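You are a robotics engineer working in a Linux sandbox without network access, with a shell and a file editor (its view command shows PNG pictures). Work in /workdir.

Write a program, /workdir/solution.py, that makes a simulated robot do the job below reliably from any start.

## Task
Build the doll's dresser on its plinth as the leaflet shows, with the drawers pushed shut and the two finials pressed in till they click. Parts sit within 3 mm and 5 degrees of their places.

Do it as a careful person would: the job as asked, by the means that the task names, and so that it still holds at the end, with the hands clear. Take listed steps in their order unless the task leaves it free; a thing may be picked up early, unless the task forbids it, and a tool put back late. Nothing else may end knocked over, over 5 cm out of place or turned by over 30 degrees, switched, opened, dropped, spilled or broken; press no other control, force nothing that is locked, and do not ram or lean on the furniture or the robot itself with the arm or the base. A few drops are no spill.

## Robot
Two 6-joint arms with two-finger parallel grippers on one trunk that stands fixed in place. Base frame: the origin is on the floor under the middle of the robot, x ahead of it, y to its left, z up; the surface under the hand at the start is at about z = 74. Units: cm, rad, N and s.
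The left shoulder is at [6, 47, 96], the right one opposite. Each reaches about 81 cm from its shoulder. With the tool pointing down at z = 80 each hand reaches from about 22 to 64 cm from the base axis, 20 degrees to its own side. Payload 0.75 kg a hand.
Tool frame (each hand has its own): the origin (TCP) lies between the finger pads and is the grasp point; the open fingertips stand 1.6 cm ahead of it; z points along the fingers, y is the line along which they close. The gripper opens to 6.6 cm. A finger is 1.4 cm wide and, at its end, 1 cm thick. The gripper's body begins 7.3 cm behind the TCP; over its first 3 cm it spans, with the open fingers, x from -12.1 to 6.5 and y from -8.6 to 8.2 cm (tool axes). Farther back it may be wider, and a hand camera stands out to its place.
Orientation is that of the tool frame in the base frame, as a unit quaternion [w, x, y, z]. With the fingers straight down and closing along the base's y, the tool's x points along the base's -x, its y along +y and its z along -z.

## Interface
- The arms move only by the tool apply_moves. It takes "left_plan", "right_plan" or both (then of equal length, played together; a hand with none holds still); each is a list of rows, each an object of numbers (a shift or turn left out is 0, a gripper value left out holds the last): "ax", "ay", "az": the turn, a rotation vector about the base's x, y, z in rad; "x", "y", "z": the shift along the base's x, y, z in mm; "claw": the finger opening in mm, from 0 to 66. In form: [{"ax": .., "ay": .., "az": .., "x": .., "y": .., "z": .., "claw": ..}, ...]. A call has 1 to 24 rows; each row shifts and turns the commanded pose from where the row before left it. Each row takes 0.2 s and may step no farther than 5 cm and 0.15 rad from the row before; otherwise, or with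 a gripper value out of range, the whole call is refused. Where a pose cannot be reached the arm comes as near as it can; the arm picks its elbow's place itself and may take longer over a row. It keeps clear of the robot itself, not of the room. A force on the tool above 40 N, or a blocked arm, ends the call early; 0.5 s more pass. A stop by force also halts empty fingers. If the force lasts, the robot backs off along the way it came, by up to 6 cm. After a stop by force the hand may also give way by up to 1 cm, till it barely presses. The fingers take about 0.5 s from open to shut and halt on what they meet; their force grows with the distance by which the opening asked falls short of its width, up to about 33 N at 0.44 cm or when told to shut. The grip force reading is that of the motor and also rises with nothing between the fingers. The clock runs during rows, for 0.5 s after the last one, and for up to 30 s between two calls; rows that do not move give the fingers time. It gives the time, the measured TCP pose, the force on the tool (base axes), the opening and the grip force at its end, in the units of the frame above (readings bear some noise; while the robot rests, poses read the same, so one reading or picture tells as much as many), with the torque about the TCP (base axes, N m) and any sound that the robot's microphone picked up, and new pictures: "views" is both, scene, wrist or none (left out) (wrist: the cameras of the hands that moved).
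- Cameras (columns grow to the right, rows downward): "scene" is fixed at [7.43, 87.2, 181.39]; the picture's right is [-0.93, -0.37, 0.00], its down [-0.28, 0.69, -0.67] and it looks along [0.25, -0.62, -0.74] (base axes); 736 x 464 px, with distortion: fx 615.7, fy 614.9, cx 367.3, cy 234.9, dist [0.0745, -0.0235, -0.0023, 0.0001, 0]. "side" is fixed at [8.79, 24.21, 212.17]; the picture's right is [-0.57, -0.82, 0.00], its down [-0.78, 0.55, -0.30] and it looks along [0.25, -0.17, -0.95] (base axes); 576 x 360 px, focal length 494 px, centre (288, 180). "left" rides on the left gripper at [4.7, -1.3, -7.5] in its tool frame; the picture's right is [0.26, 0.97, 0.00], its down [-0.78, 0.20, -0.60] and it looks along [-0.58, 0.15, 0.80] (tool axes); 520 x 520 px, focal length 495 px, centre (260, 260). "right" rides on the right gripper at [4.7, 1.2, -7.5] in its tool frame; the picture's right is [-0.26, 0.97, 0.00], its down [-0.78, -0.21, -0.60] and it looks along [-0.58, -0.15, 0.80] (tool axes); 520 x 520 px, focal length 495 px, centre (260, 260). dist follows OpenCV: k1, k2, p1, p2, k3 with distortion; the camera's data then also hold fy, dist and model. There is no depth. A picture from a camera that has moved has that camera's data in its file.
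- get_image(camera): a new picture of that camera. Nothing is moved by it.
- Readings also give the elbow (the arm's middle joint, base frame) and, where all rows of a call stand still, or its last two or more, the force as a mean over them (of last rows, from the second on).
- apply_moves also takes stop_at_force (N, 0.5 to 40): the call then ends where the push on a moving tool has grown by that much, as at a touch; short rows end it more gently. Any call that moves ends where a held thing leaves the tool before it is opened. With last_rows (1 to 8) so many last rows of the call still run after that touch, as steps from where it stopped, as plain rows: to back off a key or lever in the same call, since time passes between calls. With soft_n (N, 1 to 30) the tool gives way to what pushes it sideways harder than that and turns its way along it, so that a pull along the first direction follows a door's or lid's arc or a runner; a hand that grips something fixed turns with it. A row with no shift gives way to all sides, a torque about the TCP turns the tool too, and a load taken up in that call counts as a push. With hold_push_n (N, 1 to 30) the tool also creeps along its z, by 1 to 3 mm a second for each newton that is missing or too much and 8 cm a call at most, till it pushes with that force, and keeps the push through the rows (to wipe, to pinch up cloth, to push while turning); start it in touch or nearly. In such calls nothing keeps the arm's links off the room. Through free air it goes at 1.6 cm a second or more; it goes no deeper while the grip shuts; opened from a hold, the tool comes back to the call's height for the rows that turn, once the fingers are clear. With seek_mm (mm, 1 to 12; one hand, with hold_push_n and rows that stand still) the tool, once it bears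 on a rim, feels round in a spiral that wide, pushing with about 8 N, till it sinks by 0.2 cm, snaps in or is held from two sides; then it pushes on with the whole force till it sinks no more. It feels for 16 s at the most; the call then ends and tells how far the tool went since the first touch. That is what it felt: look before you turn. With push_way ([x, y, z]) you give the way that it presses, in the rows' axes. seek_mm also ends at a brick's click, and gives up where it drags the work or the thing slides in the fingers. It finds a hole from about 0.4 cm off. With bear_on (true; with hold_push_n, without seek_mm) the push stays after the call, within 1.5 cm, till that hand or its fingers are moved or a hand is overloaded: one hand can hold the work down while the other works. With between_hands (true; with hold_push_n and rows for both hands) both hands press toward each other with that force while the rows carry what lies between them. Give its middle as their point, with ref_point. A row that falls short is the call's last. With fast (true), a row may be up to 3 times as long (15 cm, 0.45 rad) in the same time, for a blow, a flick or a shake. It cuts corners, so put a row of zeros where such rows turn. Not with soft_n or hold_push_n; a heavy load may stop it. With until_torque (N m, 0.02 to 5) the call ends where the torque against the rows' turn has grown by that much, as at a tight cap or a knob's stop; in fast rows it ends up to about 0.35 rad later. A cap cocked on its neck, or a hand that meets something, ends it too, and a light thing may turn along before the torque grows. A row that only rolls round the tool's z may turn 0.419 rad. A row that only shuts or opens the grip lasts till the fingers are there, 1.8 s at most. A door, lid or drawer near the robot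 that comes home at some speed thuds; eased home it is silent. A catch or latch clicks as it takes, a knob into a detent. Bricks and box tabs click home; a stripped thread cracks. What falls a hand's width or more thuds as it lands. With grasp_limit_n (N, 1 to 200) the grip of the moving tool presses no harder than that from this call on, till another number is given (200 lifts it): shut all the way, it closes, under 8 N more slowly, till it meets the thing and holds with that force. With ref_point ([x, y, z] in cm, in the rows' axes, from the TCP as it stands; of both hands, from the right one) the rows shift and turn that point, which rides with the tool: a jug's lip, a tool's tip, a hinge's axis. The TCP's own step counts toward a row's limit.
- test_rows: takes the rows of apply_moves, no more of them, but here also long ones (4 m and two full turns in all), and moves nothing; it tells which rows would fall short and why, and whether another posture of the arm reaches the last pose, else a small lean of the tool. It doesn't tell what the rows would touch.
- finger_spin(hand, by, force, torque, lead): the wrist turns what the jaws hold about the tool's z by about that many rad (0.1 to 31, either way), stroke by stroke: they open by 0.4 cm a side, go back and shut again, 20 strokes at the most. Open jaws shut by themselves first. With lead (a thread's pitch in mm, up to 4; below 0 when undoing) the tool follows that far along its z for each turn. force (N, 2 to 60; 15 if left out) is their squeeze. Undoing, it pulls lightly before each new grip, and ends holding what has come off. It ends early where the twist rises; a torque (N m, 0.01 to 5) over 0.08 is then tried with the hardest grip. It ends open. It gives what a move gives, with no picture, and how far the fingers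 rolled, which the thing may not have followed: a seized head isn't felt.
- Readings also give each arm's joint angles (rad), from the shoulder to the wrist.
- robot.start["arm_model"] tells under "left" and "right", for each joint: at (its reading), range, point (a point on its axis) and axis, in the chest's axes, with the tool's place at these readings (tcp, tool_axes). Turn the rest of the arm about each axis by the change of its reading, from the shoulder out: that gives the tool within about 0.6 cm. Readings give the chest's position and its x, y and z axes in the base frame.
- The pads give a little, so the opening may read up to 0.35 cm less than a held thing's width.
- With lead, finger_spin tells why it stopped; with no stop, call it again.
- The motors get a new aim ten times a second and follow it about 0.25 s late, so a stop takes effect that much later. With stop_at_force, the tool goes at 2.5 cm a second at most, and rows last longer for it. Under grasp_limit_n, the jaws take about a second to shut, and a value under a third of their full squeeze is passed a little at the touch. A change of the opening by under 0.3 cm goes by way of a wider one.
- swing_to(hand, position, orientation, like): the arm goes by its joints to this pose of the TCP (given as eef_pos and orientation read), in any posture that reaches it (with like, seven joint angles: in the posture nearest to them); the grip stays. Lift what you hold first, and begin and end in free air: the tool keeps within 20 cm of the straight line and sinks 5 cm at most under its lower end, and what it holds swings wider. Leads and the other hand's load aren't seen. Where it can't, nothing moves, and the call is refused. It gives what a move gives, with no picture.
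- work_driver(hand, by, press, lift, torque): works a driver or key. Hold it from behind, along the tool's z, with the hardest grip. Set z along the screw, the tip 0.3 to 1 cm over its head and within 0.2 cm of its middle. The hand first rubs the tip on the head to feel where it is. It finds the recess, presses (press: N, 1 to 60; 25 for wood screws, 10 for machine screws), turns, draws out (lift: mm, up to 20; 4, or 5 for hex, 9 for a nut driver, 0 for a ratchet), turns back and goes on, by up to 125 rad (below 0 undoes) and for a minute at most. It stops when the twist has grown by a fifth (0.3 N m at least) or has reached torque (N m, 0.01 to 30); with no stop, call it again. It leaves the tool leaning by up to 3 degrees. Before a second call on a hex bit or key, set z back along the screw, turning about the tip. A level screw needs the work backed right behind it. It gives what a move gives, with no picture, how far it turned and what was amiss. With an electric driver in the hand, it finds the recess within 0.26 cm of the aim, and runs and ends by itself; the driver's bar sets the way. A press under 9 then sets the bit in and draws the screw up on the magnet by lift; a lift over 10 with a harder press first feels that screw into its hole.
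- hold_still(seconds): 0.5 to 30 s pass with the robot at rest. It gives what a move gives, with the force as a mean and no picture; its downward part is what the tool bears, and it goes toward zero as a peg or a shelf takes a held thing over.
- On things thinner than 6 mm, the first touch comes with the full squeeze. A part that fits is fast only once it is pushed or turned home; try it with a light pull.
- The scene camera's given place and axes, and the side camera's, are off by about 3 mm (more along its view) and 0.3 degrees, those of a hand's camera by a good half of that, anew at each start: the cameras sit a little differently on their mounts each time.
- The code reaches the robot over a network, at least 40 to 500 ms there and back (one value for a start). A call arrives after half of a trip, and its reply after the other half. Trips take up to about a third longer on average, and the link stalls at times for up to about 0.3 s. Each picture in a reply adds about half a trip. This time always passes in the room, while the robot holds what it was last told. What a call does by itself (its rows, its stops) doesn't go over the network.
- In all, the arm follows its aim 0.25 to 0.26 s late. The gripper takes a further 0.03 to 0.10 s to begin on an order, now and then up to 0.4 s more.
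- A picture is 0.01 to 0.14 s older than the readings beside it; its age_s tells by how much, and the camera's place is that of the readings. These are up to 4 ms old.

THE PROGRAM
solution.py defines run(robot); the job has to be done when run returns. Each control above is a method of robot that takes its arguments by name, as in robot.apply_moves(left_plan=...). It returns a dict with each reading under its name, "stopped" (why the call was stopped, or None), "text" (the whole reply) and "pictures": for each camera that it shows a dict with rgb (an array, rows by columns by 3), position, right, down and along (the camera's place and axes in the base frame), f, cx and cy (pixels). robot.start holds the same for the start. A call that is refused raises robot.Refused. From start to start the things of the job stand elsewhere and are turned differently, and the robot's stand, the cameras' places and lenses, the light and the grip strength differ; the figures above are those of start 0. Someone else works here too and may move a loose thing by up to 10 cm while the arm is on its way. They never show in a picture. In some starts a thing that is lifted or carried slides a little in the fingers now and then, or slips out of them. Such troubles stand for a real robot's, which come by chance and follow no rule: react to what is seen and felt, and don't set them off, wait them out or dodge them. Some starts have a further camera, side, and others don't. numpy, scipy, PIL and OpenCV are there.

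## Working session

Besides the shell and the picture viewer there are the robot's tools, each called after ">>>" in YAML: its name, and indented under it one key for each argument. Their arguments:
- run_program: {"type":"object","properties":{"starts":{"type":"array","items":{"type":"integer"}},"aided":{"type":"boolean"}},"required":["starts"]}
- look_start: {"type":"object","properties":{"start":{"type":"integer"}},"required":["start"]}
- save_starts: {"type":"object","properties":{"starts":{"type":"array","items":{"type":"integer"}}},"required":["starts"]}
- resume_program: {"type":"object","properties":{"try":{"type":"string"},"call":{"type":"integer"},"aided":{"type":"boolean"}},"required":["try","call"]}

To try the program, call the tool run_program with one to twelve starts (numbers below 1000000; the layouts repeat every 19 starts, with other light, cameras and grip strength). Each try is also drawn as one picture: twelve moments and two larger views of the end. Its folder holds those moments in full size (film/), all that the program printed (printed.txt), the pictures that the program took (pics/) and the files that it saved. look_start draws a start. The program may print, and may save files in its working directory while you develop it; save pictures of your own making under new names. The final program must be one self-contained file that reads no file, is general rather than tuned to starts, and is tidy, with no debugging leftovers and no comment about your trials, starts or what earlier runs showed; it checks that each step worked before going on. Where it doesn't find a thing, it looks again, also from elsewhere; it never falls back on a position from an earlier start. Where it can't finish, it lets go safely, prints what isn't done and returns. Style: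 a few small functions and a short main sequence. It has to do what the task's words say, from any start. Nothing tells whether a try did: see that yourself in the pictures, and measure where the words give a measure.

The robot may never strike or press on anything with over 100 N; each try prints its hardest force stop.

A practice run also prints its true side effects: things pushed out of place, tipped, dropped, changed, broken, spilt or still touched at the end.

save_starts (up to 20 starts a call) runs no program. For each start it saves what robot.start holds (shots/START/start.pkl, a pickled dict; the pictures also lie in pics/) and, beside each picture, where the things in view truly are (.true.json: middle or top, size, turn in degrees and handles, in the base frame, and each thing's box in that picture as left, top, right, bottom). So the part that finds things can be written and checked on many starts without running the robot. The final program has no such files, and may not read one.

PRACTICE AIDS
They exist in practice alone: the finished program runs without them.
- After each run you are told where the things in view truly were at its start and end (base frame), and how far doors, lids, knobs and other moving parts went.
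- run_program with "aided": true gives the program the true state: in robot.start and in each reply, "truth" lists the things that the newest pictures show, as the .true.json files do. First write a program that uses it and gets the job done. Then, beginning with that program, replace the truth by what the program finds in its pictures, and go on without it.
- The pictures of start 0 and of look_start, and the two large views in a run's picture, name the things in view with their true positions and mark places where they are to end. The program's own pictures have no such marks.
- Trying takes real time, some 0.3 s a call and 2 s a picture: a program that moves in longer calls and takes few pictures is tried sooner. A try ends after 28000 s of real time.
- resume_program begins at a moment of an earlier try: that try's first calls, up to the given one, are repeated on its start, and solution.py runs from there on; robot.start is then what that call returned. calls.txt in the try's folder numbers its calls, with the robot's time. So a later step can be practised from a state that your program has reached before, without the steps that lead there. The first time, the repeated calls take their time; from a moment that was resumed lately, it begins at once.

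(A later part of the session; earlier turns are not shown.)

```bash
cd /workdir && cat src/i_skills.py
```

```text
# ---------------------------------------------------------------- looking for parts

LOOKOUTS = [(-7, 22), (-7, -24), (-9, 3), (-7, -8), (4, 20), (4, -20), (-18, 26), (-18, -26), (-18, 0), (6, 0),
            (-4, 38), (-4, -38)]
FROM_ABOVE, FROM_ASIDE, FROM_LEVEL = np.array([(-.5, -.3, 1), (-1, -.4, .5), (-.7, -1, .2)])


def check(cell, *arms):
    """Looks; a part that has gone from its place on the mat is sought in the same pictures."""
    cell.look(*arms)
    cell.seek([part for part in cell.parts if part.missed and part.lying])


def look_down_on(cell, x, y):
    """Looks at a place of the mat with the nearer of the free hands."""
    arm = min(cell.arms, key=lambda arm: abs(arm.base[1, 3] - y) + 100 * bool(cell.load(arm)))
    posture = viewpoint(cell, arm, np.array([x, y, 0.]), FROM_ABOVE * (1, arm.sign, 1), (34, 40))
    go_to_work(cell, arm, [arm.tool(posture)], OPEN)
    check(cell, arm)
    if not arm.calibrated:
        cell.calibrate(*cell.views)
    cell.search()


def view_closely(cell, point, bearing=0):
    """Looks at a point with each free hand, from its own side."""
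    free = [arm for arm in cell.arms if not cell.load(arm)]
    for arm in free:
        other, side = arm.other, place(turn(Z, bearing), (-1, -arm.sign, 1.1))
        beside = arm_balls(other, other.angles, OPEN, cell.load(other))
        travel(cell, arm, viewpoint(cell, arm, point, side, (25, 30, 35), beside, keenness=5), OPEN)
    check(cell, *free)


def best_rival(cell, part, guesses):
    """The part as it best fits the last pictures, when tried in these poses."""
    return cell.fitting(cell.views, [Thing(part.name, T, 4 * part.doubt, part.holder) for T in guesses], but=part)[0]


def refind(cell, part, guesses, clearly=True):
    """Tries other poses for a part whose edges fit the last pictures poorly; tells whether it is seen then."""
    if not part.clearly_seen:
        best = best_rival(cell, part, [part.pose, *guesses])
        if (best.clearly_seen if clearly else best.seen) and best.fits_better_than(part):
            part.adopt(best)
    return part.seen


def check_ends(cell, part):
    """Tries a long part farther along its own length, which only its ends would show; tells whether it lies so."""
    if part.name in ("finial", *DRAWERS) or part.edges_found >= .9 * part.edges_in_view:
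        return False
    best = best_rival(cell, part, [part.pose @ shift(*far * part.shape.lengthwise) for far in both(.5, 1, 1.6)])
    if truer := best.clearly_seen and best.fits_better_than(part):
        part.adopt(best)
    return truer


def follow_clues(cell):
    """Takes up to three close looks, each from other sides, at the places where lost parts may lie."""
    for bearing in (0, *dice.permutation((-35, 35))):
        cell.clues = [clue for clue in cell.clues if on_mat(clue, 6)]
        if cell.lost and cell.clues:
            point = cell.clues.pop()
            cell.clues = [clue for clue in cell.clues if norm(clue - point) > 4]
            with contextlib.suppress(NoWay):
                view_closely(cell, point, bearing)
                cell.search()
            cell.clues = cell.clues or [point]
    cell.clues = []


def survey(cell):
    """Looks over the mat, place by place, till all parts are known and both cameras are calibrated."""
    for x, y in LOOKOUTS:
        if all(arm.calibrated for arm in cell.arms):
            follow_clues(cell)
            if not cell.lost:
                return
        look_down_on(cell, x, y)


def go_watched(cell, arm, poses, point, opening=None):
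    """Takes an arm to the first of its working poses, and the other hand's camera to where it sees a point.
    A held finial shows past the fingers only to a level look."""
    watcher, load, postures = arm.other, cell.load(arm), arm.solve(np.array(poses))
    side, keenness = (FROM_LEVEL, 5) if load and load.name == "finial" else (FROM_ASIDE, 2)
    if not np.isfinite(postures).all():
        raise Mishap(f"that is out of the {arm.name} arm's reach")

    def watch():
        beside = arm_balls(arm, [*postures[::-1], arm.angles], OPEN, load)
        view = viewpoint(cell, watcher, point, side * (1, watcher.sign, 1), (20, 24, 29, 35), beside, keenness)
        travel(cell, watcher, view, OPEN)

    try:
        watch()
        travel(cell, arm, postures[0], opening)
    except NoWay:
        travel(cell, watcher, RESTING)
        travel(cell, arm, postures[0], opening)
        with contextlib.suppress(NoWay):
            watch()


def slips(part):
    """The poses in the hand to which a part is likely to have slid or swung."""
    slides = [shift(x, 0, z) for x, z in ((.6, 0), (-.6, 0), (0, .6), (0, 1.2), (.6, .8), (-.6, .8))]
    swings = [turn(Y, angle) for angle in both(5, 10, 16, 23, 31, 40, 50, 62, 75, 90)]
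    askew = part.home[:3, :3] @ skew(part.name, inv(part.home))
    squarings = [moved(np.eye(4), np.r_[0, 0, 0, -share * askew]) for share in (.5, 1) if part.doubt is ASKEW]
    return [shift(*PAD) @ slip @ shift(*-PAD) @ part.home for slip in squarings + slides + swings]


def check_hold(cell, part, *arms, most=1.5):
    """Finds how a part sits in the fingers, by these arms' cameras or both; it may have slid by so much at most."""
    if part.holder.opening < EMPTY:
        raise Mishap(f"the {part.name} has slipped out of the fingers")
    check(cell, *arms or cell.arms)
    refind(cell, part, slips(part))
    check_ends(cell, part)
    if not part.seen and part.edges_in_view > 1.5 * part.enough_edges:
        raise Mishap(f"the {part.name} is not to be seen in the {part.holder.name} hand")
    slip, part.home = norm(part.from_home() * (1, 1, 1, 4, 4, 4)), part.pose
    if slip > most:
        raise Mishap(f"the {part.name} has shifted in the fingers")


def check_lying(cell, part, arm):
    """Finds how a part lies before a hand; if it is not there, it counts as lost."""
    check(cell, arm)
    if part in cell.parts:
        if check_ends(cell, part):
            part.home = part.pose
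        cell.seek([] if part.seen else [part])


def study_hold(cell, part, lean):
    """Finds a part that may have slid far in the fingers, by the other hand's look at the plane in which it slides."""
    arm, watcher = part.holder, part.holder.other
    natural = unit(FROM_ASIDE * (1, 2 * watcher.sign, 1))
    side = arm.where[:3, 1] * np.sign(arm.where[:3, 1] @ natural) + lean * natural
    beside = arm_balls(arm, arm.angles, OPEN)
    travel(cell, watcher, viewpoint(cell, watcher, part.where[:3, 3], side, (26, 31, 37), beside, keenness=5), OPEN)
    check(cell, *cell.arms)
    best, axes = best_rival(cell, part, [part.pose, *slips(part)]), np.eye(3)[abs(part.pose[1, :3]) < .7]
    for axis in [*axes, *axes]:
        slid = best_rival(cell, part, [best.pose @ shift(*far * axis) for far in both(.7, 1.4, 2.1, 2.8, 3.6)])
        best = slid if slid.merit > best.merit + part.enough_edges / 2 else best
    if best.merit > part.merit + part.enough_edges / 2:
        part.adopt(best)
    if not part.seen:
        raise Mishap(f"the {part.name} is not to be seen in the {arm.name} hand")
    part.home = part.pose


# ---------------------------------------------------------------- handling

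GENTLY, FIRMLY = 8, 200


def take(cell, part, leg, then=()):
    """Closes a hand on a part, where it lies or where the other hand holds it."""
    arm, planned, name = leg.arm, part.where, part.name

    def tool(before):
        return part.where @ leg.tool @ shift(z=-before)

    go_to_work(cell, arm, [tool(BACK_OFF), tool(0), *then], OPEN)
    for _ in range(3):
        if part.holder:
            check_hold(cell, part)
        else:
            check_lying(cell, part, arm)
        if part not in cell.parts or part.name != name or norm(step_to(planned, part.where) * (1, 1, 1, 6, 6, 6)) > 2:
            raise Mishap(f"the {name} is not where it was")
        if norm(step_to(arm.where, tool(BACK_OFF))[:3]) < 1:
            break
        arm.go(tool(BACK_OFF))
    askew = norm(skew(name, leg.tool))
    may_jam = askew > .06 and leg.width < 1
    arm.run_up(tool(1.5), tool(0)[:3, 2], .17 - .3 * askew, clear_of(leg.width + may_jam))
    arm.slide(tool(0))
    if norm(step_to(arm.where, tool(0))[:3]) > .45:
        raise arm.snag(f"does not get its fingers round the {name}")
    arm.grip(0, grasp_limit_n=GENTLY if may_jam else FIRMLY)
    if not leg.width - .4 < arm.opening < leg.width + .7:
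        raise Mishap(f"the fingers closed to {arm.opening} cm on the {name}")


def back_off(arm, width, rise=0):
    """Opens the fingers and draws them back; where they may rest on something, they rise off it first."""
    arm.grip(clear_of(width))
    if rise:
        arm.slide(shift(z=rise) @ arm.where)
    arm.slide(arm.where @ shift(z=-1.2))
    arm.go(arm.where @ shift(z=1.2 - BACK_OFF))


def hold(part, leg):
    part.expect(inv(leg.tool), ASKEW if norm(skew(part.name, leg.tool)) > .06 else GRIPPED, leg.arm)
    part.width, leg.arm.clicked = leg.width, False


def pick_up(cell, part, leg, berth):
    lift = shift(*-berth.way * berth.length)
    take(cell, part, leg, [lift @ part.where @ leg.tool])
    hold(part, leg)
    leg.arm.slide(lift @ leg.arm.where)
    if part.doubt is ASKEW:
        leg.arm.grip(0, grasp_limit_n=FIRMLY)
        check_hold(cell, part, leg.arm, most=3)


def let_go(part):
    arm = part.holder
    part.expect(part.where, LET_GO)
    part.clicked = arm.clicked
    back_off(arm, part.width, .3 * (part.name == "finial"))


def meeting(cell, part, leg):
    """The holder's joint angles at which the other hand can best take the part over."""
    giver, count = part.holder, 6000
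    tools = np.array([inv(part.pose), leg.tool])
    middle = np.mean([arm.base[:3, 3] for arm in cell.arms], 0)
    at = np.c_[dice.uniform(-17, -8, count), middle[1] + dice.uniform(-8, 8, count), dice.uniform(9, 20, count)]
    poses = pose(at, Rotation.random(count, random_state=dice).as_matrix()) @ shift(*-tools[:, :3, 3].mean(0))
    hands = list(zip((giver, leg.arm), tools))
    visits = [(arm, arm.solve(poses @ tool @ shift(z=-back))) for arm, tool in hands for back in (0, BACK_OFF)]
    cost = sum(strain(q) + .05 * np.square(np.nan_to_num(q[:, 3])) for _, q in visits) + at[:, 2] / 10
    cost += sum(np.maximum((poses @ tool @ arm.camera.pose)[:, 2, 2] + .4, 0) for arm, tool in hands)
    best = np.argsort(cost)[:min(200, np.isfinite(cost).sum())]
    if len(best):
        gaps = [room_for_arm(arm, q[best], OPEN, cell.obstacles()) for arm, q in visits]
        gaps.append(room(place(poses[best], part.shape.points), 0, cell.obstacles()))
        gaps.append(.8 + ball_gaps(arm_balls(giver, visits[0][1][best], clear_of(part.width)),
                                   arm_balls(leg.arm, visits[2][1][best], clear_of(leg.width))).diagonal())
        cost = cost[best] + tightness(np.min(gaps, 0), 1.8, 3)
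        if np.isfinite(cost).any():
            return visits[0][1][best[cost.argmin()]]
    raise Mishap(f"the hands cannot meet with the {part.name}")


def hand_over(cell, part, leg):
    giver, width = part.holder, part.width
    go_to_work(cell, giver, [giver.tool(meeting(cell, part, leg))])
    check_hold(cell, part, giver)
    take(cell, part, leg)
    hold(part, leg)
    back_off(giver, width)


def lay_down(cell, part, berth, look=True):
    arm = part.holder

    def tool(above):
        return shift(z=above) @ berth.pose @ inv(part.pose)

    go_to_work(cell, arm, [tool(berth.length), tool(0) @ shift(z=-BACK_OFF), tool(0)])
    if look:
        check_hold(cell, part, arm, most=1)
    with contextlib.suppress(*[Mishap] * (not look)):
        arm.go(tool(.5))
        arm.slide(tool(-.15))
    let_go(part)
    part.expect(pose((*part.pose[:2, 3], berth.pose[2, 3]), berth.pose[:3, :3]), ON_MAT)


# ---------------------------------------------------------------- joining

FINGERTIPS = np.array([(x, y, 1.6) for x in both(.6) for y in both(.85)])
PEEP = 3.5


def mates(cell, step):
    return [part for part in cell.parts if part.name == step.mates and part.goal is not None]


def joints(cell, step):
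    """For each mate of a step, the point where the part will first touch it, and how far that lies off its place."""
    for mate in mates(cell, step):
        point = np.clip(place(inv(mate.goal), step.goal[:3, 3] - 10 * step.way), mate.shape.low, mate.shape.high)
        yield place(mate.goal, point), place(mate.pose, point) - place(mate.goal, point)


def mates_offset(cell, step):
    return np.mean([off for _, off in joints(cell, step)], 0)


def still_to_go(cell, part, step):
    """How far the part is from home along its way, at the joint where it is farthest."""
    displaced = part.where @ inv(step.goal)
    return max((point + off - place(displaced, point)) @ step.way for point, off in joints(cell, step))


def short_of_goal(part, step):
    return step_to(part.where, step.goal)[:3] @ step.way


def in_line(cell, part, step):
    """Whether a part lies in its joints, be it not yet home."""
    aside = np.cross(step_to(step.goal, part.where)[:3] - mates_offset(cell, step), step.way)
    askew = np.cross(part.where[:3, 2], Z) if part.name == "finial" else step_to(step.goal, part.where)[3:]
    return norm(aside) < .4 and norm(askew) < .13 and -.35 < still_to_go(cell, part, step) < step.gates[-1] - .2


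def found_in_joints(cell, part, step):
    """Seeks a part in the last pictures along the line on which it goes in."""
    return refind(cell, part, [shift(*-step.way * back) @ step.goal for back in (0, .4, .8, 1.3, 1.8)])


def watch_joint(cell, part, step):
    """Looks at a held part and at its mates, which one that is slid in may have tipped back.
    Gives the share of the mates that are not found."""
    for mate in mates(cell, step):
        mate.pose = mate.home
    check_hold(cell, part, most=.7)
    for mate in mates(cell, step) if step.way[0] else ():
        heel = mate.goal @ shift(mate.shape.high[0], 0, mate.shape.low[2] + .9)
        refind(cell, mate, heel @ turn(Y, [3, 6, 9, 12, 15]) @ inv(heel) @ mate.goal, clearly=False)
    return np.mean([mate.missed for mate in mates(cell, step)])


def check_joint(cell, part, step):
    if watch_joint(cell, part, step) == 1:
        raise Mishap(f"the {step.mates} is not in its place")


def tool_for(part, step, before, aside=0):
    """The tool's pose at which a held part is so far before its goal."""
    return shift(*aside - step.way * before) @ step.goal @ inv(part.pose)


def pass_gate(cell, part, step, gate):
    """Pushes a held part through a gate; where it sticks, it is drawn back and aimed a little otherwise, most so
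    along the hand camera's line of sight. Past the first gate the mates lean sideways as the part leads them,
    so it follows them that way no longer."""
    arm, first = part.holder, gate == step.gates[0]
    length = .65 if first else min(.65, step.gates[0] - gate - .8)
    sight = first * unit(part.where[:3, 3] - arm.camera.where[:3, 3])
    for attempt, farther in enumerate((0, 0, -.15, .15, 0, -.3, .3)):
        offset = mates_offset(cell, step) * (1 if first else np.maximum(step.way, Z))
        otherwise = farther * sight + dice.normal(0, .025 * min(attempt, 3), 3)
        aside = offset + step.high * Z + otherwise * (1 - abs(step.way))
        arm.run_up(tool_for(part, step, gate + .35, aside), step.way, .07 if first else .16, length=length)
        for depth in (.5, .8):
            (arm.weave if "shelf" in part.name and not first else arm.slide)(tool_for(part, step, gate - depth, aside))
            if arm.clicked:
                return
            tipped = watch_joint(cell, part, step) >= (.5 if step.way[0] and attempt < 3 else 1)
            left = still_to_go(cell, part, step)
            if left < gate - .3 and not tipped:
                return
            if tipped or left > gate - .05 or (mates_offset(cell, step) - offset) @ step.way > .3:
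                break
        arm.slide(tool_for(part, step, gate + .6, aside))
        check_joint(cell, part, step)
    raise Mishap(f"the {part.name} does not go in")


def fit_in(cell, part, step):
    """Leads a held part through its gates, while the other hand's camera watches too, and lets go."""
    arm, last = part.holder, tool_for(part, step, step.short)
    mouth = step.goal[:3, 3] + step.way * ((part.shape.starts @ step.way).max() - step.gates[0])
    stops = [step.gates[0] + above for above in (5, 3.2) if step.way[2] and part.shape.high[1] > 5]
    stops = [stop for stop in stops if np.isfinite(strain(arm.solve(tool_for(part, step, stop))))][:1]
    stops.append(step.gates[0] + 1.2)
    go_watched(cell, arm, [*[tool_for(part, step, stop) for stop in stops], last @ shift(z=-BACK_OFF), last], mouth)
    check_joint(cell, part, step)
    for stop in stops[1:]:
        arm.go(tool_for(part, step, stop))
        check_joint(cell, part, step)
    for gate in step.gates:
        if still_to_go(cell, part, step) > gate - .3:
            pass_gate(cell, part, step, gate)
    rest = still_to_go(cell, part, step) - step.short
    end = tool_for(part, step, short_of_goal(part, step) - rest - .12, step.high / 2 * Z)
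    if rest > .1 and not arm.clicked:
        (arm.weave if "shelf" in part.name else arm.slide)(end)
    for force in (2, 4, 6) if part.name == "finial" else ():
        if not arm.clicked:
            arm.slide(end, force * step.way)
    let_go(part)


@functools.cache
def pokes():
    """Poses of a shut hand that points more or less along z and has the foremost bit of its tips at the origin."""
    turns = np.array([turn(Z, bearing) @ turn(Y, tilt) @ turn(Z, roll - bearing) for tilt in range(0, 60, 12)
                      for bearing in range(0, 360, 30 if tilt else 360) for roll in range(0, 360, 30)])
    corners = place(turns, FINGERTIPS)
    weights = np.exp(corners[..., 2:] / .3)
    foremost = np.c_[((weights * corners).sum(1) / weights.sum(1))[:, :2], corners[..., 2].max(1)]
    return pose(-foremost) @ turns


def press(cell, part, step, force):
    """Pushes a part home with shut fingers, after a look between them."""
    facing = turn(Y, 90 if step.way[0] else 180) @ pokes()

    def tool(part_at, before):
        return shift(*place(part_at, step.spot) - before * step.way) @ facing

    options, once_home = [], cell.obstacles(but=part) + [Thing(part.name, step.goal)]
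    for arm in cell.arms:
        start, end = arm.solve(tool(part.where, 2.5)), arm.solve(tool(step.goal, .5))
        cost = strain(start) + 3 * strain(end) + .4 * abs(np.nan_to_num(start) - arm.angles).sum(1)
        cost += 5 - 5 * facing[:, :3, 2] @ step.way + 2 * step.way[0] * abs(facing[:, 2, 2])
        fine = np.isfinite(cost)
        cost[fine] += tightness(room_for_arm(arm, start[fine], PEEP, cell.obstacles()), .5, 1.5)
        cost[fine] += tightness(room_for_arm(arm, end[fine], 0, once_home), .2, .5)
        options.append((cost.min(), arm, cost.argmin()))
    cost, arm, choice = min(options, key=lambda option: option[0])
    if not np.isfinite(cost):
        raise Mishap(f"no fingertip gets at the {part.name}")
    facing, arm.clicked = facing[choice], False
    go_watched(cell, arm, [tool(part.where, 2.5), tool(step.goal, 0)], place(part.where, step.spot), PEEP)
    check(cell, *cell.arms)
    arm.run_up(tool(part.where, .6), step.way, .12, 0)
    arm.slide(tool(shift(*mates_offset(cell, step) * (1 - abs(step.way))) @ step.goal, -.15), force * step.way)
    arm.slide(shift(*-step.way) @ arm.where)
    arm.go(tool(step.goal, 2.5 + short_of_goal(part, step)), PEEP)
    part.pose, part.clicked = step.goal, part.clicked or arm.clicked


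def plan_shove(cell, part, length):
    """The arm, the way and the tool's poses for pushing a part along the mat to where it has more room."""
    things, points = cell.obstacles(but=part), place(part.where, part.shape.points)
    middle, options = points.mean(0), [(np.inf, None, None, None)]
    stops = [(-1.5, 3, PEEP, [part]), (-1.5, 0, 0, [part]), (length / 3, 0, 0, []),
             (length - .4, 0, 0, []), (length - 1.5, 3, 0, [])]
    for axis, arm in itertools.product(np.vstack([part.where[:3, :3].T, -part.where[:3, :3].T]), cell.arms):
        way = unit(axis * (1, 1, 0))
        swept = points + np.linspace(0, length, 9)[:, None, None] * way
        if abs(axis[2]) < .7 and room(swept, 0, things).min() > -.25 and on_mat(middle + length * way, -2):
            rear = middle + ((points - middle) @ way).min() * way
            tools = shift(*rear[:2], max(middle[2] - .5, points[:, 2].min() + .2)) @ turn(Y, 180) @ pokes()
            route = np.array([shift(*ahead * way + above * Z) @ tools for ahead, above, _, _ in stops])
            postures = arm.solve(route)
            cost = strain(postures).max(0) + 3 * tools[:, 2, 2] + cell.setbacks * dice.random()
            cost -= 5 * room(swept[-1, :, None], 0, things[2:]).mean()
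            for q, (_, _, opening, ahead) in zip(postures, stops):
                fine = np.isfinite(cost)
                cost[fine] += tightness(room_for_arm(arm, q[fine], opening, things + ahead), .03, .5)
            options.append((cost.min(), arm, way, route[:, cost.argmin()]))
    cost, *how = min(options, key=lambda option: option[0])
    if not np.isfinite(cost):
        raise Mishap(f"the {part.name} can be neither gripped nor pushed as it lies")
    return how


def shove(cell, part, length=4):
    """Pushes a part that the fingers cannot get round with their shut tips, if a look from elsewhere bears out
    how it lies. Either way it has to be found anew."""
    view_closely(cell, part.where[:3, 3], dice.choice((-35, 35)))
    if part in cell.parts and part.clearly_seen:
        arm, way, route = plan_shove(cell, part, length)
        go_to_work(cell, arm, route, PEEP)
        check(cell, arm)
        arm.run_up(route[1], -Z, .2, 0, length=2.5)
        for T in route[3:]:
            arm.slide(T)
        part.pose = shift(*length * way) @ part.pose
    cell.forget([part] if part in cell.parts else [])
```

```bash
cd /workdir && cat src/j_main.py && cat src/d_arm.py
```

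```text
# ---------------------------------------------------------------- the job

ATTEMPTS, ROUNDS = 8, 60


def loose(cell, name):
    return [part for part in cell.parts if part.name == name and part.goal is None]


def choose(cell, step):
    """The best plan for one of the loose parts of the step's kind, or else for a thing in its way."""
    parts = cell.held or loose(cell, step.name)
    if not parts:
        raise Mishap(f"no {step.name} is to be seen")
    for askew in (False, True):
        options = [plan(cell, part, step, askew) if part.name == step.name else plan_aside(cell, part)
                   for part in parts]
        best = min(options, key=lambda option: option.cost)
        if not np.isfinite(best.cost) and not askew and (hindrance := in_the_way(cell, parts, step)):
            best = plan_aside(cell, parts[0] if cell.held else hindrance)
        if np.isfinite(best.cost):
            break
    return best


def clear_lane(cell, step):
    """Lays aside what lies where a part belongs, or where the fingers need room to lead it in."""
    lane, body = place(step.goal, step.spot) - np.outer(range(6), step.way), place(step.goal, SHAPES[step.name].points)
    lying = [part for part in cell.parts if part.lying]
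    for part in [part for part in lying if min(room(lane[None], 3.6, [part]), room(body[None], .3, [part])) < 0]:
        aside = plan_aside(cell, part)
        if np.isfinite(aside.cost):
            pick_up(cell, part, aside.leg, way_up(part))
            lay_down(cell, part, aside.then)


def bring(cell, step):
    """Takes a loose part of the step's kind to its place, regripping it on the way as needed."""
    for turns in range(12):
        if not cell.held:
            survey(cell)
            if not turns:
                clear_lane(cell, step)
        cost, part, leg, then = choose(cell, step)
        if not np.isfinite(cost):
            if not part.holder:
                shove(cell, part)
            raise Mishap(f"the {part.name} could not be brought to its place as it lay")
        if not part.holder:
            pick_up(cell, part, leg, way_out(part, step))
            continue
        hold(part, leg)
        if then is None:
            fit_in(cell, part, step)
            return part
        (hand_over if isinstance(then, Leg) else lay_down)(cell, part, then)
    raise Mishap(f"the {step.name} gets no nearer")


def seat(cell, part, step):
    """Looks whether a part that was let go in its joints is home, and pushes it there if it isn't."""
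    for attempt in range(6):
        part.home = shift(*-step.way * short_of_goal(part, step)) @ step.goal
        part.doubt = WOBBLY + spread(*.25 * step.way, 0, 0, 0)
        part.pose = part.home if part.name == "finial" else part.pose
        check(cell, *cell.arms)
        if not part.clearly_seen or attempt == 2:
            view_closely(cell, step.goal[:3, 3])
            if not found_in_joints(cell, part, step):
                part.expect(part.pose, ASKEW)
                cell.seek([] if refind(cell, part, []) else [part])
        if part not in cell.parts or not in_line(cell, part, step):
            raise Mishap(f"the {part.name} is not in its joints")
        home = max(still_to_go(cell, part, step), short_of_goal(part, step)) < .15
        if part.clicked or home and (part.name != "finial" or attempt > 3):
            part.home = part.goal = step.goal
            part.doubt = WOBBLY
            return
        part.home = part.pose
        press(cell, part, step, step.force + attempt * max(step.force / 2, .4))
    raise Mishap(f"the {part.name} does not go home")


def inspect(cell):
    """Looks the dresser over; a part that has come out of its place counts as loose again."""
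    view_closely(cell, Z * max(part.goal[2, 3] for part in cell.parts if part.goal is not None) / 2)
    built = [(step, cell.built(step)) for step in STEPS if cell.built(step)]
    for step, part in built:
        if found_in_joints(cell, part, step) and short_of_goal(part, step) > .2:
            part.expect(part.pose, LET_GO)
            part.goal, part.clicked = None, False
    cell.seek([part for _, part in built if part.missed])


def put_aside(cell, part):
    aside = plan_aside(cell, part)
    if not np.isfinite(aside.cost):
        raise Mishap(f"there is no room to lay the {part.name} down")
    lay_down(cell, part, aside.then, look=False)


def make_sure_of(cell, part, step):
    """Leaves a held part in its joints, or draws it clear and looks at it; if that fails, it is laid down."""
    arm = part.holder
    if part.name == step.name and (arm.clicked or in_line(cell, part, step)):
        let_go(part)
        return
    if norm(part.where[:3, 3] - step.goal[:3, 3]) < step.gates[0] + 5:
        for length in (step.gates[0] + 1.2 - short_of_goal(part, step), -3 * step.way[2]):
            with contextlib.suppress(Mishap):
                arm.slide(shift(*-step.way * max(length, 0)) @ arm.where)
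    for lean in (.5, 3):
        with contextlib.suppress(Mishap):
            study_hold(cell, part, lean)
            return
    put_aside(cell, part)


def recover(cell, step):
    """Gets the hands clear of what they touch after a mishap, and makes sure of what they hold."""
    cell.forget([part for part in cell.held if part.holder.opening < EMPTY])
    for arm in [arm for arm in cell.arms if not cell.load(arm)]:
        with contextlib.suppress(Mishap):
            if room_for_arm(arm, arm.angles[None], arm.opening, cell.obstacles() + cell.held) < .8:
                back_off(arm, arm.opening)
            if cell.setbacks > 1:
                travel(cell, arm, RESTING)
    for part in cell.held:
        make_sure_of(cell, part, step)


def advance(cell):
    """Does the first step of the leaflet that is still open."""
    if cell.setbacks:
        recover(cell, cell.open_steps[0])
    if any(part.missed and part.goal is not None for part in cell.parts):
        inspect(cell)
    step = cell.open_steps[0]
    started = [part for part in loose(cell, step.name) if not part.holder and in_line(cell, part, step)]
    seat(cell, started[0] if started else bring(cell, step), step)


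def set_up(robot):
    """Finds the kit by the first camera that shows it, or gives None."""
    cameras = [name for name in ("scene", "side", "left", "right") if name in robot.start["pictures"]]
    for name in 2 * cameras:
        kit = find_kit(robot.get_image(camera=name)["pictures"][name])
        if kit is not None:
            return Cell(robot, kit)


def stand_clear(cell):
    """Lays down what is still held, and takes both hands away."""
    for _ in range(3):
        with contextlib.suppress(Mishap, cell.robot.Refused):
            if cell.open_steps:
                recover(cell, cell.open_steps[0])
            for part in cell.held:
                put_aside(cell, part)
            for arm in cell.arms:
                travel(cell, arm, RESTING)
            return


def build(cell):
    for _ in range(ROUNDS):
        try:
            if cell.open_steps:
                advance(cell)
            if not cell.open_steps:
                inspect(cell)
            cell.setbacks = 0
        except (Mishap, cell.robot.Refused) as trouble:
            print(f"Trying again: {trouble}.")
            cell.setbacks += 1
        if cell.setbacks == ATTEMPTS or not (cell.setbacks or cell.open_steps):
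            return


def run(robot):
    cell = set_up(robot)
    if cell is None:
        print("Nothing is done: the kit is not to be seen.")
        return
    build(cell)
    stand_clear(cell)
    left = ", ".join(step.name for step in cell.open_steps)
    print(f"Not done: {left}." if left else "The dresser is built.")

# ---------------------------------------------------------------- arms

UPPER_ARM, FOREARM, HAND = np.array([5.955, 0, 30]), 30, 19.98
JOINT_RANGE = np.array([(-2.9, -1.7, .45, -2.9, .25, -2.9), (2.9, 1.22, 2.75, 2.9, 1.95, 2.9)])
JOINT_STOPS = np.array([(-3, -1.725, .2, -3, .15, -3), (3, 1.245, 2.85, 3, 2.05, 3)])
STIFFNESS = np.array([5000, 26500, 22000, 1000, 4300, 900])
SAG_BY_LEVER = np.array([0, 1.85, 1.5, 9, 5.5, 0]) * 1e-4
FRICTION = np.array([5.3, 3.3, 4, 1.3, 1.2, 3.6]) * 1e-3
DRIFT = spread(.004, .006, .006, .012, .012, .012, .1, .1, .1)
OPEN, EMPTY = 6.6, .15


class Arm:
    """error: what to add to the six joint readings and to the shoulder's place to get the true ones.
    order: the joint angles last asked for, from which the soft joints rest off by sag, friction and trim.
    trim: what is learnt from the misses, in a lasting part and one for the present posture.
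    snags: the tool's poses at which the hand has met something unforeseen."""

    def __init__(self, robot, name, kit):
        start, self.robot, self.name, self.kit = robot.start, robot, name, kit
        self.sign = -1 if name == "left" else 1
        self.base = inv(kit) @ shift(*start["chest position"]) @ shift(6, -47 * self.sign)
        self.error = self.home = np.zeros(9)
        self.doubt = spread(.015, .015, .02, .05, .05, .05, .6, .6, .6)
        self.other, self.order, self.trim, self.snags, self.clicked = None, None, np.zeros((2, 6)), [], False
        self.read(start)
        mount = inv(kit @ self.where) @ camera_pose(start["pictures"][name])
        self.camera = Thing("camera", mount, spread(.15, .15, .2, .003, .003, .003), self)

    def read(self, reply):
        """Takes in the coarse joint readings, refined by the finer one of the tool's place."""
        coarse = np.delete(reply[self.name + "_joint angles"], 2)
        axes, places, T = self.chain(coarse)
        off = place(inv(self.kit), reply[self.name + "_eef_pos"]) + self.error[6:] - T[:3, 3]
        self.reading = coarse + np.linalg.pinv(np.cross(axes, T[:3, 3] - places).T) @ off
        self.opening = reply[self.name + "_opening"]
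        self.where = self.tool(self.angles)

    @property
    def calibrated(self):
        return self.camera.pose is not self.camera.home

    @property
    def angles(self):
        return self.reading + self.error[:6]

    def chain(self, q):
        """The axes and places of the six joints at the angles q, and the tool's pose."""
        R, at = self.base[:3, :3], self.base[:3, 3] + self.error[6:] + np.zeros(np.shape(q)[:-1] + (3,))
        axes, places = [], []
        links = (0 * Z, UPPER_ARM, FOREARM * Z, 0 * Z, 0 * Z, HAND * Z)
        for j, (axis, link) in enumerate(zip((self.sign * Z, Y, Y, self.sign * Z, Y, self.sign * Z), links)):
            R = R @ rotation(axis, q[..., j])
            axes.append(R @ axis)
            places.append(at)
            at = at + R @ link
        return np.stack(axes, -2), np.stack(places, -2), pose(at, R)

    def tool(self, q):
        return self.chain(q)[2]

    def solve(self, T):
        """The joint angles that bring the tool to T; not numbers where there are none."""
        T = inv(shift(*self.error[6:]) @ self.base) @ T
        x, y, z = np.moveaxis(T[..., :3, 3] - HAND * T[..., :3, 2], -1, 0)
        upper, kink = norm(UPPER_ARM), np.arctan2(UPPER_ARM[0], UPPER_ARM[2])
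        bend = np.arccos(np.clip((x * x + y * y + z * z - upper ** 2 - FOREARM ** 2) / (2 * upper * FOREARM), -1, 1))
        waist = np.arctan2(y, x)
        lean = np.arctan2(np.hypot(x, y), z) - np.arctan2(FOREARM * np.sin(bend), upper + FOREARM * np.cos(bend))
        W = rotation(Y, -lean - bend) @ rotation(Z, -waist) @ T[..., :3, :3]
        q = np.stack([self.sign * waist, lean - kink, bend + kink, self.sign * np.arctan2(W[..., 1, 2], W[..., 0, 2]),
                      np.arccos(np.clip(W[..., 2, 2], -1, 1)), self.sign * np.arctan2(W[..., 2, 1], -W[..., 2, 0])], -1)
        return np.where(((q > JOINT_STOPS[0]) & (q < JOINT_STOPS[1])).all(-1, keepdims=True), q, np.nan)

    def twists(self):
        """How the tool shifts and turns with each of the nine errors."""
        axes, places, T = self.chain(self.angles)
        return np.c_[np.c_[np.cross(axes, T[:3, 3] - places), axes].T, np.eye(6, 3)]

    def from_home(self):
        return self.error - self.home

    def nudge(self, step):
        self.error = self.error + step
        self.where = self.tool(self.angles)

    def parts(self):
        """What the cameras may see of this hand."""
        fingers = [Thing((name, side), shift(y=side * self.opening / 2), holder=self)
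                   for name in ("fingertip", "finger") for side in (-1, 1)]
        return fingers + [Thing("hand", np.eye(4), holder=self)]

    def sag(self, q):
        """How far the arm's weight turns each joint from its order."""
        axes, places, T = self.chain(q)
        hand = T[..., None, :3, :] @ (-.8, 0, -10, 1) - places
        forearm, upper_arm = [(places[..., [j], :] - places) * (np.arange(6) < j)[:, None] for j in (3, 2)]
        return SAG_BY_LEVER * (np.cross(1.1 * hand + forearm + upper_arm, -Z) * axes).sum(-1)

    def at_ease(self):
        """The order under which the joints stay where they are and push nowhere."""
        return self.reading - self.sag(self.angles) - self.trim.sum(0)

    def get_in_step(self):
        """Makes the standing order known again, as it is not at the start or after a stop."""
        if self.order is None:
            order = self.at_ease()
            T = self.kit @ shift(*-self.error[6:]) @ self.tool(order)
            try:
                self.read(self.robot.swing_to(
                    hand=self.name, position=T[:3, 3].tolist(), like=np.insert(order, 2, 0).tolist(),
                    orientation=np.roll(Rotation.from_matrix(T[:3, :3]).as_quat(), 1).tolist()))
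                self.order = order
            except self.robot.Refused:
                self.order = self.reading

    def rows(self, orders):
        """The rows of apply_moves that lead from the standing order through these."""
        poses, rows = self.kit @ self.tool(np.vstack([self.order, orders])), []
        for A, B in zip(poses, poses[1:]):
            step = step_to(A, B)
            count = int(max(norm(step[:3]) / 4.9, norm(step[3:]) / .145)) + 1
            row = step * (10, 10, 10, 1, 1, 1) / count
            rows += [dict(zip(("x", "y", "z", "ax", "ay", "az"), row.tolist()))] * count
        return rows

    def snag(self, what):
        self.order, self.trim = None, self.trim * [[1], [0]]
        self.snags.append(self.where)
        return Mishap(f"the {self.name} arm {what}")

    def dislike(self, T):
        """What tool poses cost for being like those at which the hand has snagged."""
        return sum(3 * np.exp(-np.square((T - snag)[:, :3] / (.35, .35, .35, 6)).sum((1, 2))) for snag in self.snags)

    def send(self, orders, opening=None, wait=1, **options):
        """Fingers that are to close do so at once, fingers that are to open only at the end."""
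        self.get_in_step()
        rows = self.rows(orders) + [{"x": 0}] * wait
        if opening is not None:
            first = 0 if opening < self.opening else len(rows) - wait - 1
            rows[first:] = [dict(row, claw=10 * opening) for row in rows[first:]]
        for part in np.array_split(rows, (len(rows) + 23) // 24):
            before, self.order = self.reading, None
            reply = self.robot.apply_moves(**{self.name + "_plan": list(part)}, **options)
            self.read(reply)
            self.other.read(reply)
            self.clicked |= bool(re.search("heard.*(snap|click)", reply["text"]))
            self.doubt = self.doubt + DRIFT * norm((self.reading - before) * (1, 1, 1, .5, .5, .5))
            if reply["stopped"] or "out of reach" in reply["text"]:
                raise self.snag(f"stopped: {reply['stopped'] or 'out of reach'}")
        self.order = orders[-1]

    def follow(self, path, force=None, opening=None):
        """Moves through true joint angles, a row each, leading each joint by its friction.
        With a force, it ends pushing so; without, it is in free air and learns its trim."""
        path, rows = np.vstack([self.angles, path]), np.arange(len(path))
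        heading = np.clip((path[np.minimum(rows + 3, len(rows))] - path[np.maximum(rows - 4, 0)]) / .002, -1, 1)
        sag = self.sag(path[1:])
        self.trim[1] *= np.exp(-norm(path[-1] - path[0]) / .4)
        orders = path[1:] - self.error[:6] - sag - self.trim.sum(0) + (FRICTION + .4 * abs(sag)) * heading
        if force is not None:
            orders += (rows[:, None] + 1) / len(rows) * (force @ self.twists()[:3, :6]) / STIFFNESS
        self.send(orders, opening)
        if norm(step_to(self.where, self.tool(path[-1]))[:3]) > 1.5:
            raise self.snag("was held up")
        if force is None:
            miss = np.clip(self.angles - path[-1], -.012, .012)
            self.trim = self.trim + [.1 * miss * (abs(heading[-1]) == 1), .4 * miss]

    def line(self, pace, T, *onward):
        """The joint path of a straight move to T, in rows of about pace, and of a row to each onward pose."""
        step = step_to(self.where, T)
        count = int(max(norm(step[:3]), 12 * norm(step[3:])) / pace) + 2
        path = self.solve(np.array([moved(self.where, step * share) for share in eased(count)] + [*onward]))
        path = np.vstack([path[:-1][np.isfinite(path[:-1, 0])], path[-1]])
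        if not (abs(np.diff(np.vstack([self.angles, path]), axis=0)) < .5).all():
            raise Mishap(f"the {self.name} arm cannot go straight there")
        return path

    def go(self, T, opening=None):
        self.follow(self.line(.7, T), opening=opening)

    def slide(self, T, force=0 * Z):
        """Moves slowly and straight while in touch with something."""
        self.follow(self.line(.3, T), force)

    def weave(self, T):
        """Slides along x to T, swaying sideways and up and down, so that edges that bear on each other slip past.
        It leaves off if the hand climbs."""
        step, phases = step_to(self.where, T), np.linspace(0, 2 * np.pi, 46)
        poses = [shift(0, .21 * np.sin(2 * a), .19 * np.sin(4.5 * a)) @ moved(self.where, step * min(a / 2.5, 1))
                 for a in phases]
        for piece in np.array_split(poses, 3):
            self.follow(self.line(.3, *piece), 0 * Z)
            if self.where[2, 3] > piece[-1, 2, 3] + .35:
                return

    def run_up(self, T, way, within, opening=None, length=.65):
        """Comes to T along way, and again till the readings show the tool on that line."""
        for attempt in range(5):
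            self.follow(self.line(.5, *[shift(*-way * length * k) @ T for k in (1, .7, .4, .15, 0)]), opening=opening)
            miss, opening = step_to(self.where, T), None
            if norm(miss[:3]) > (.65 if attempt else 1):
                raise self.snag("does not get there")
            if norm(np.r_[np.cross(miss[:3], way), 4 * miss[3:]]) < within * (1 + attempt / 5):
                return

    def grip(self, opening, **options):
        self.send([self.at_ease()], opening, wait=4, **options)


def eased(count):
    share = np.arange(1, count + 1) / count
    return share - np.sin(2 * np.pi * share) / (2 * np.pi) * .5
```

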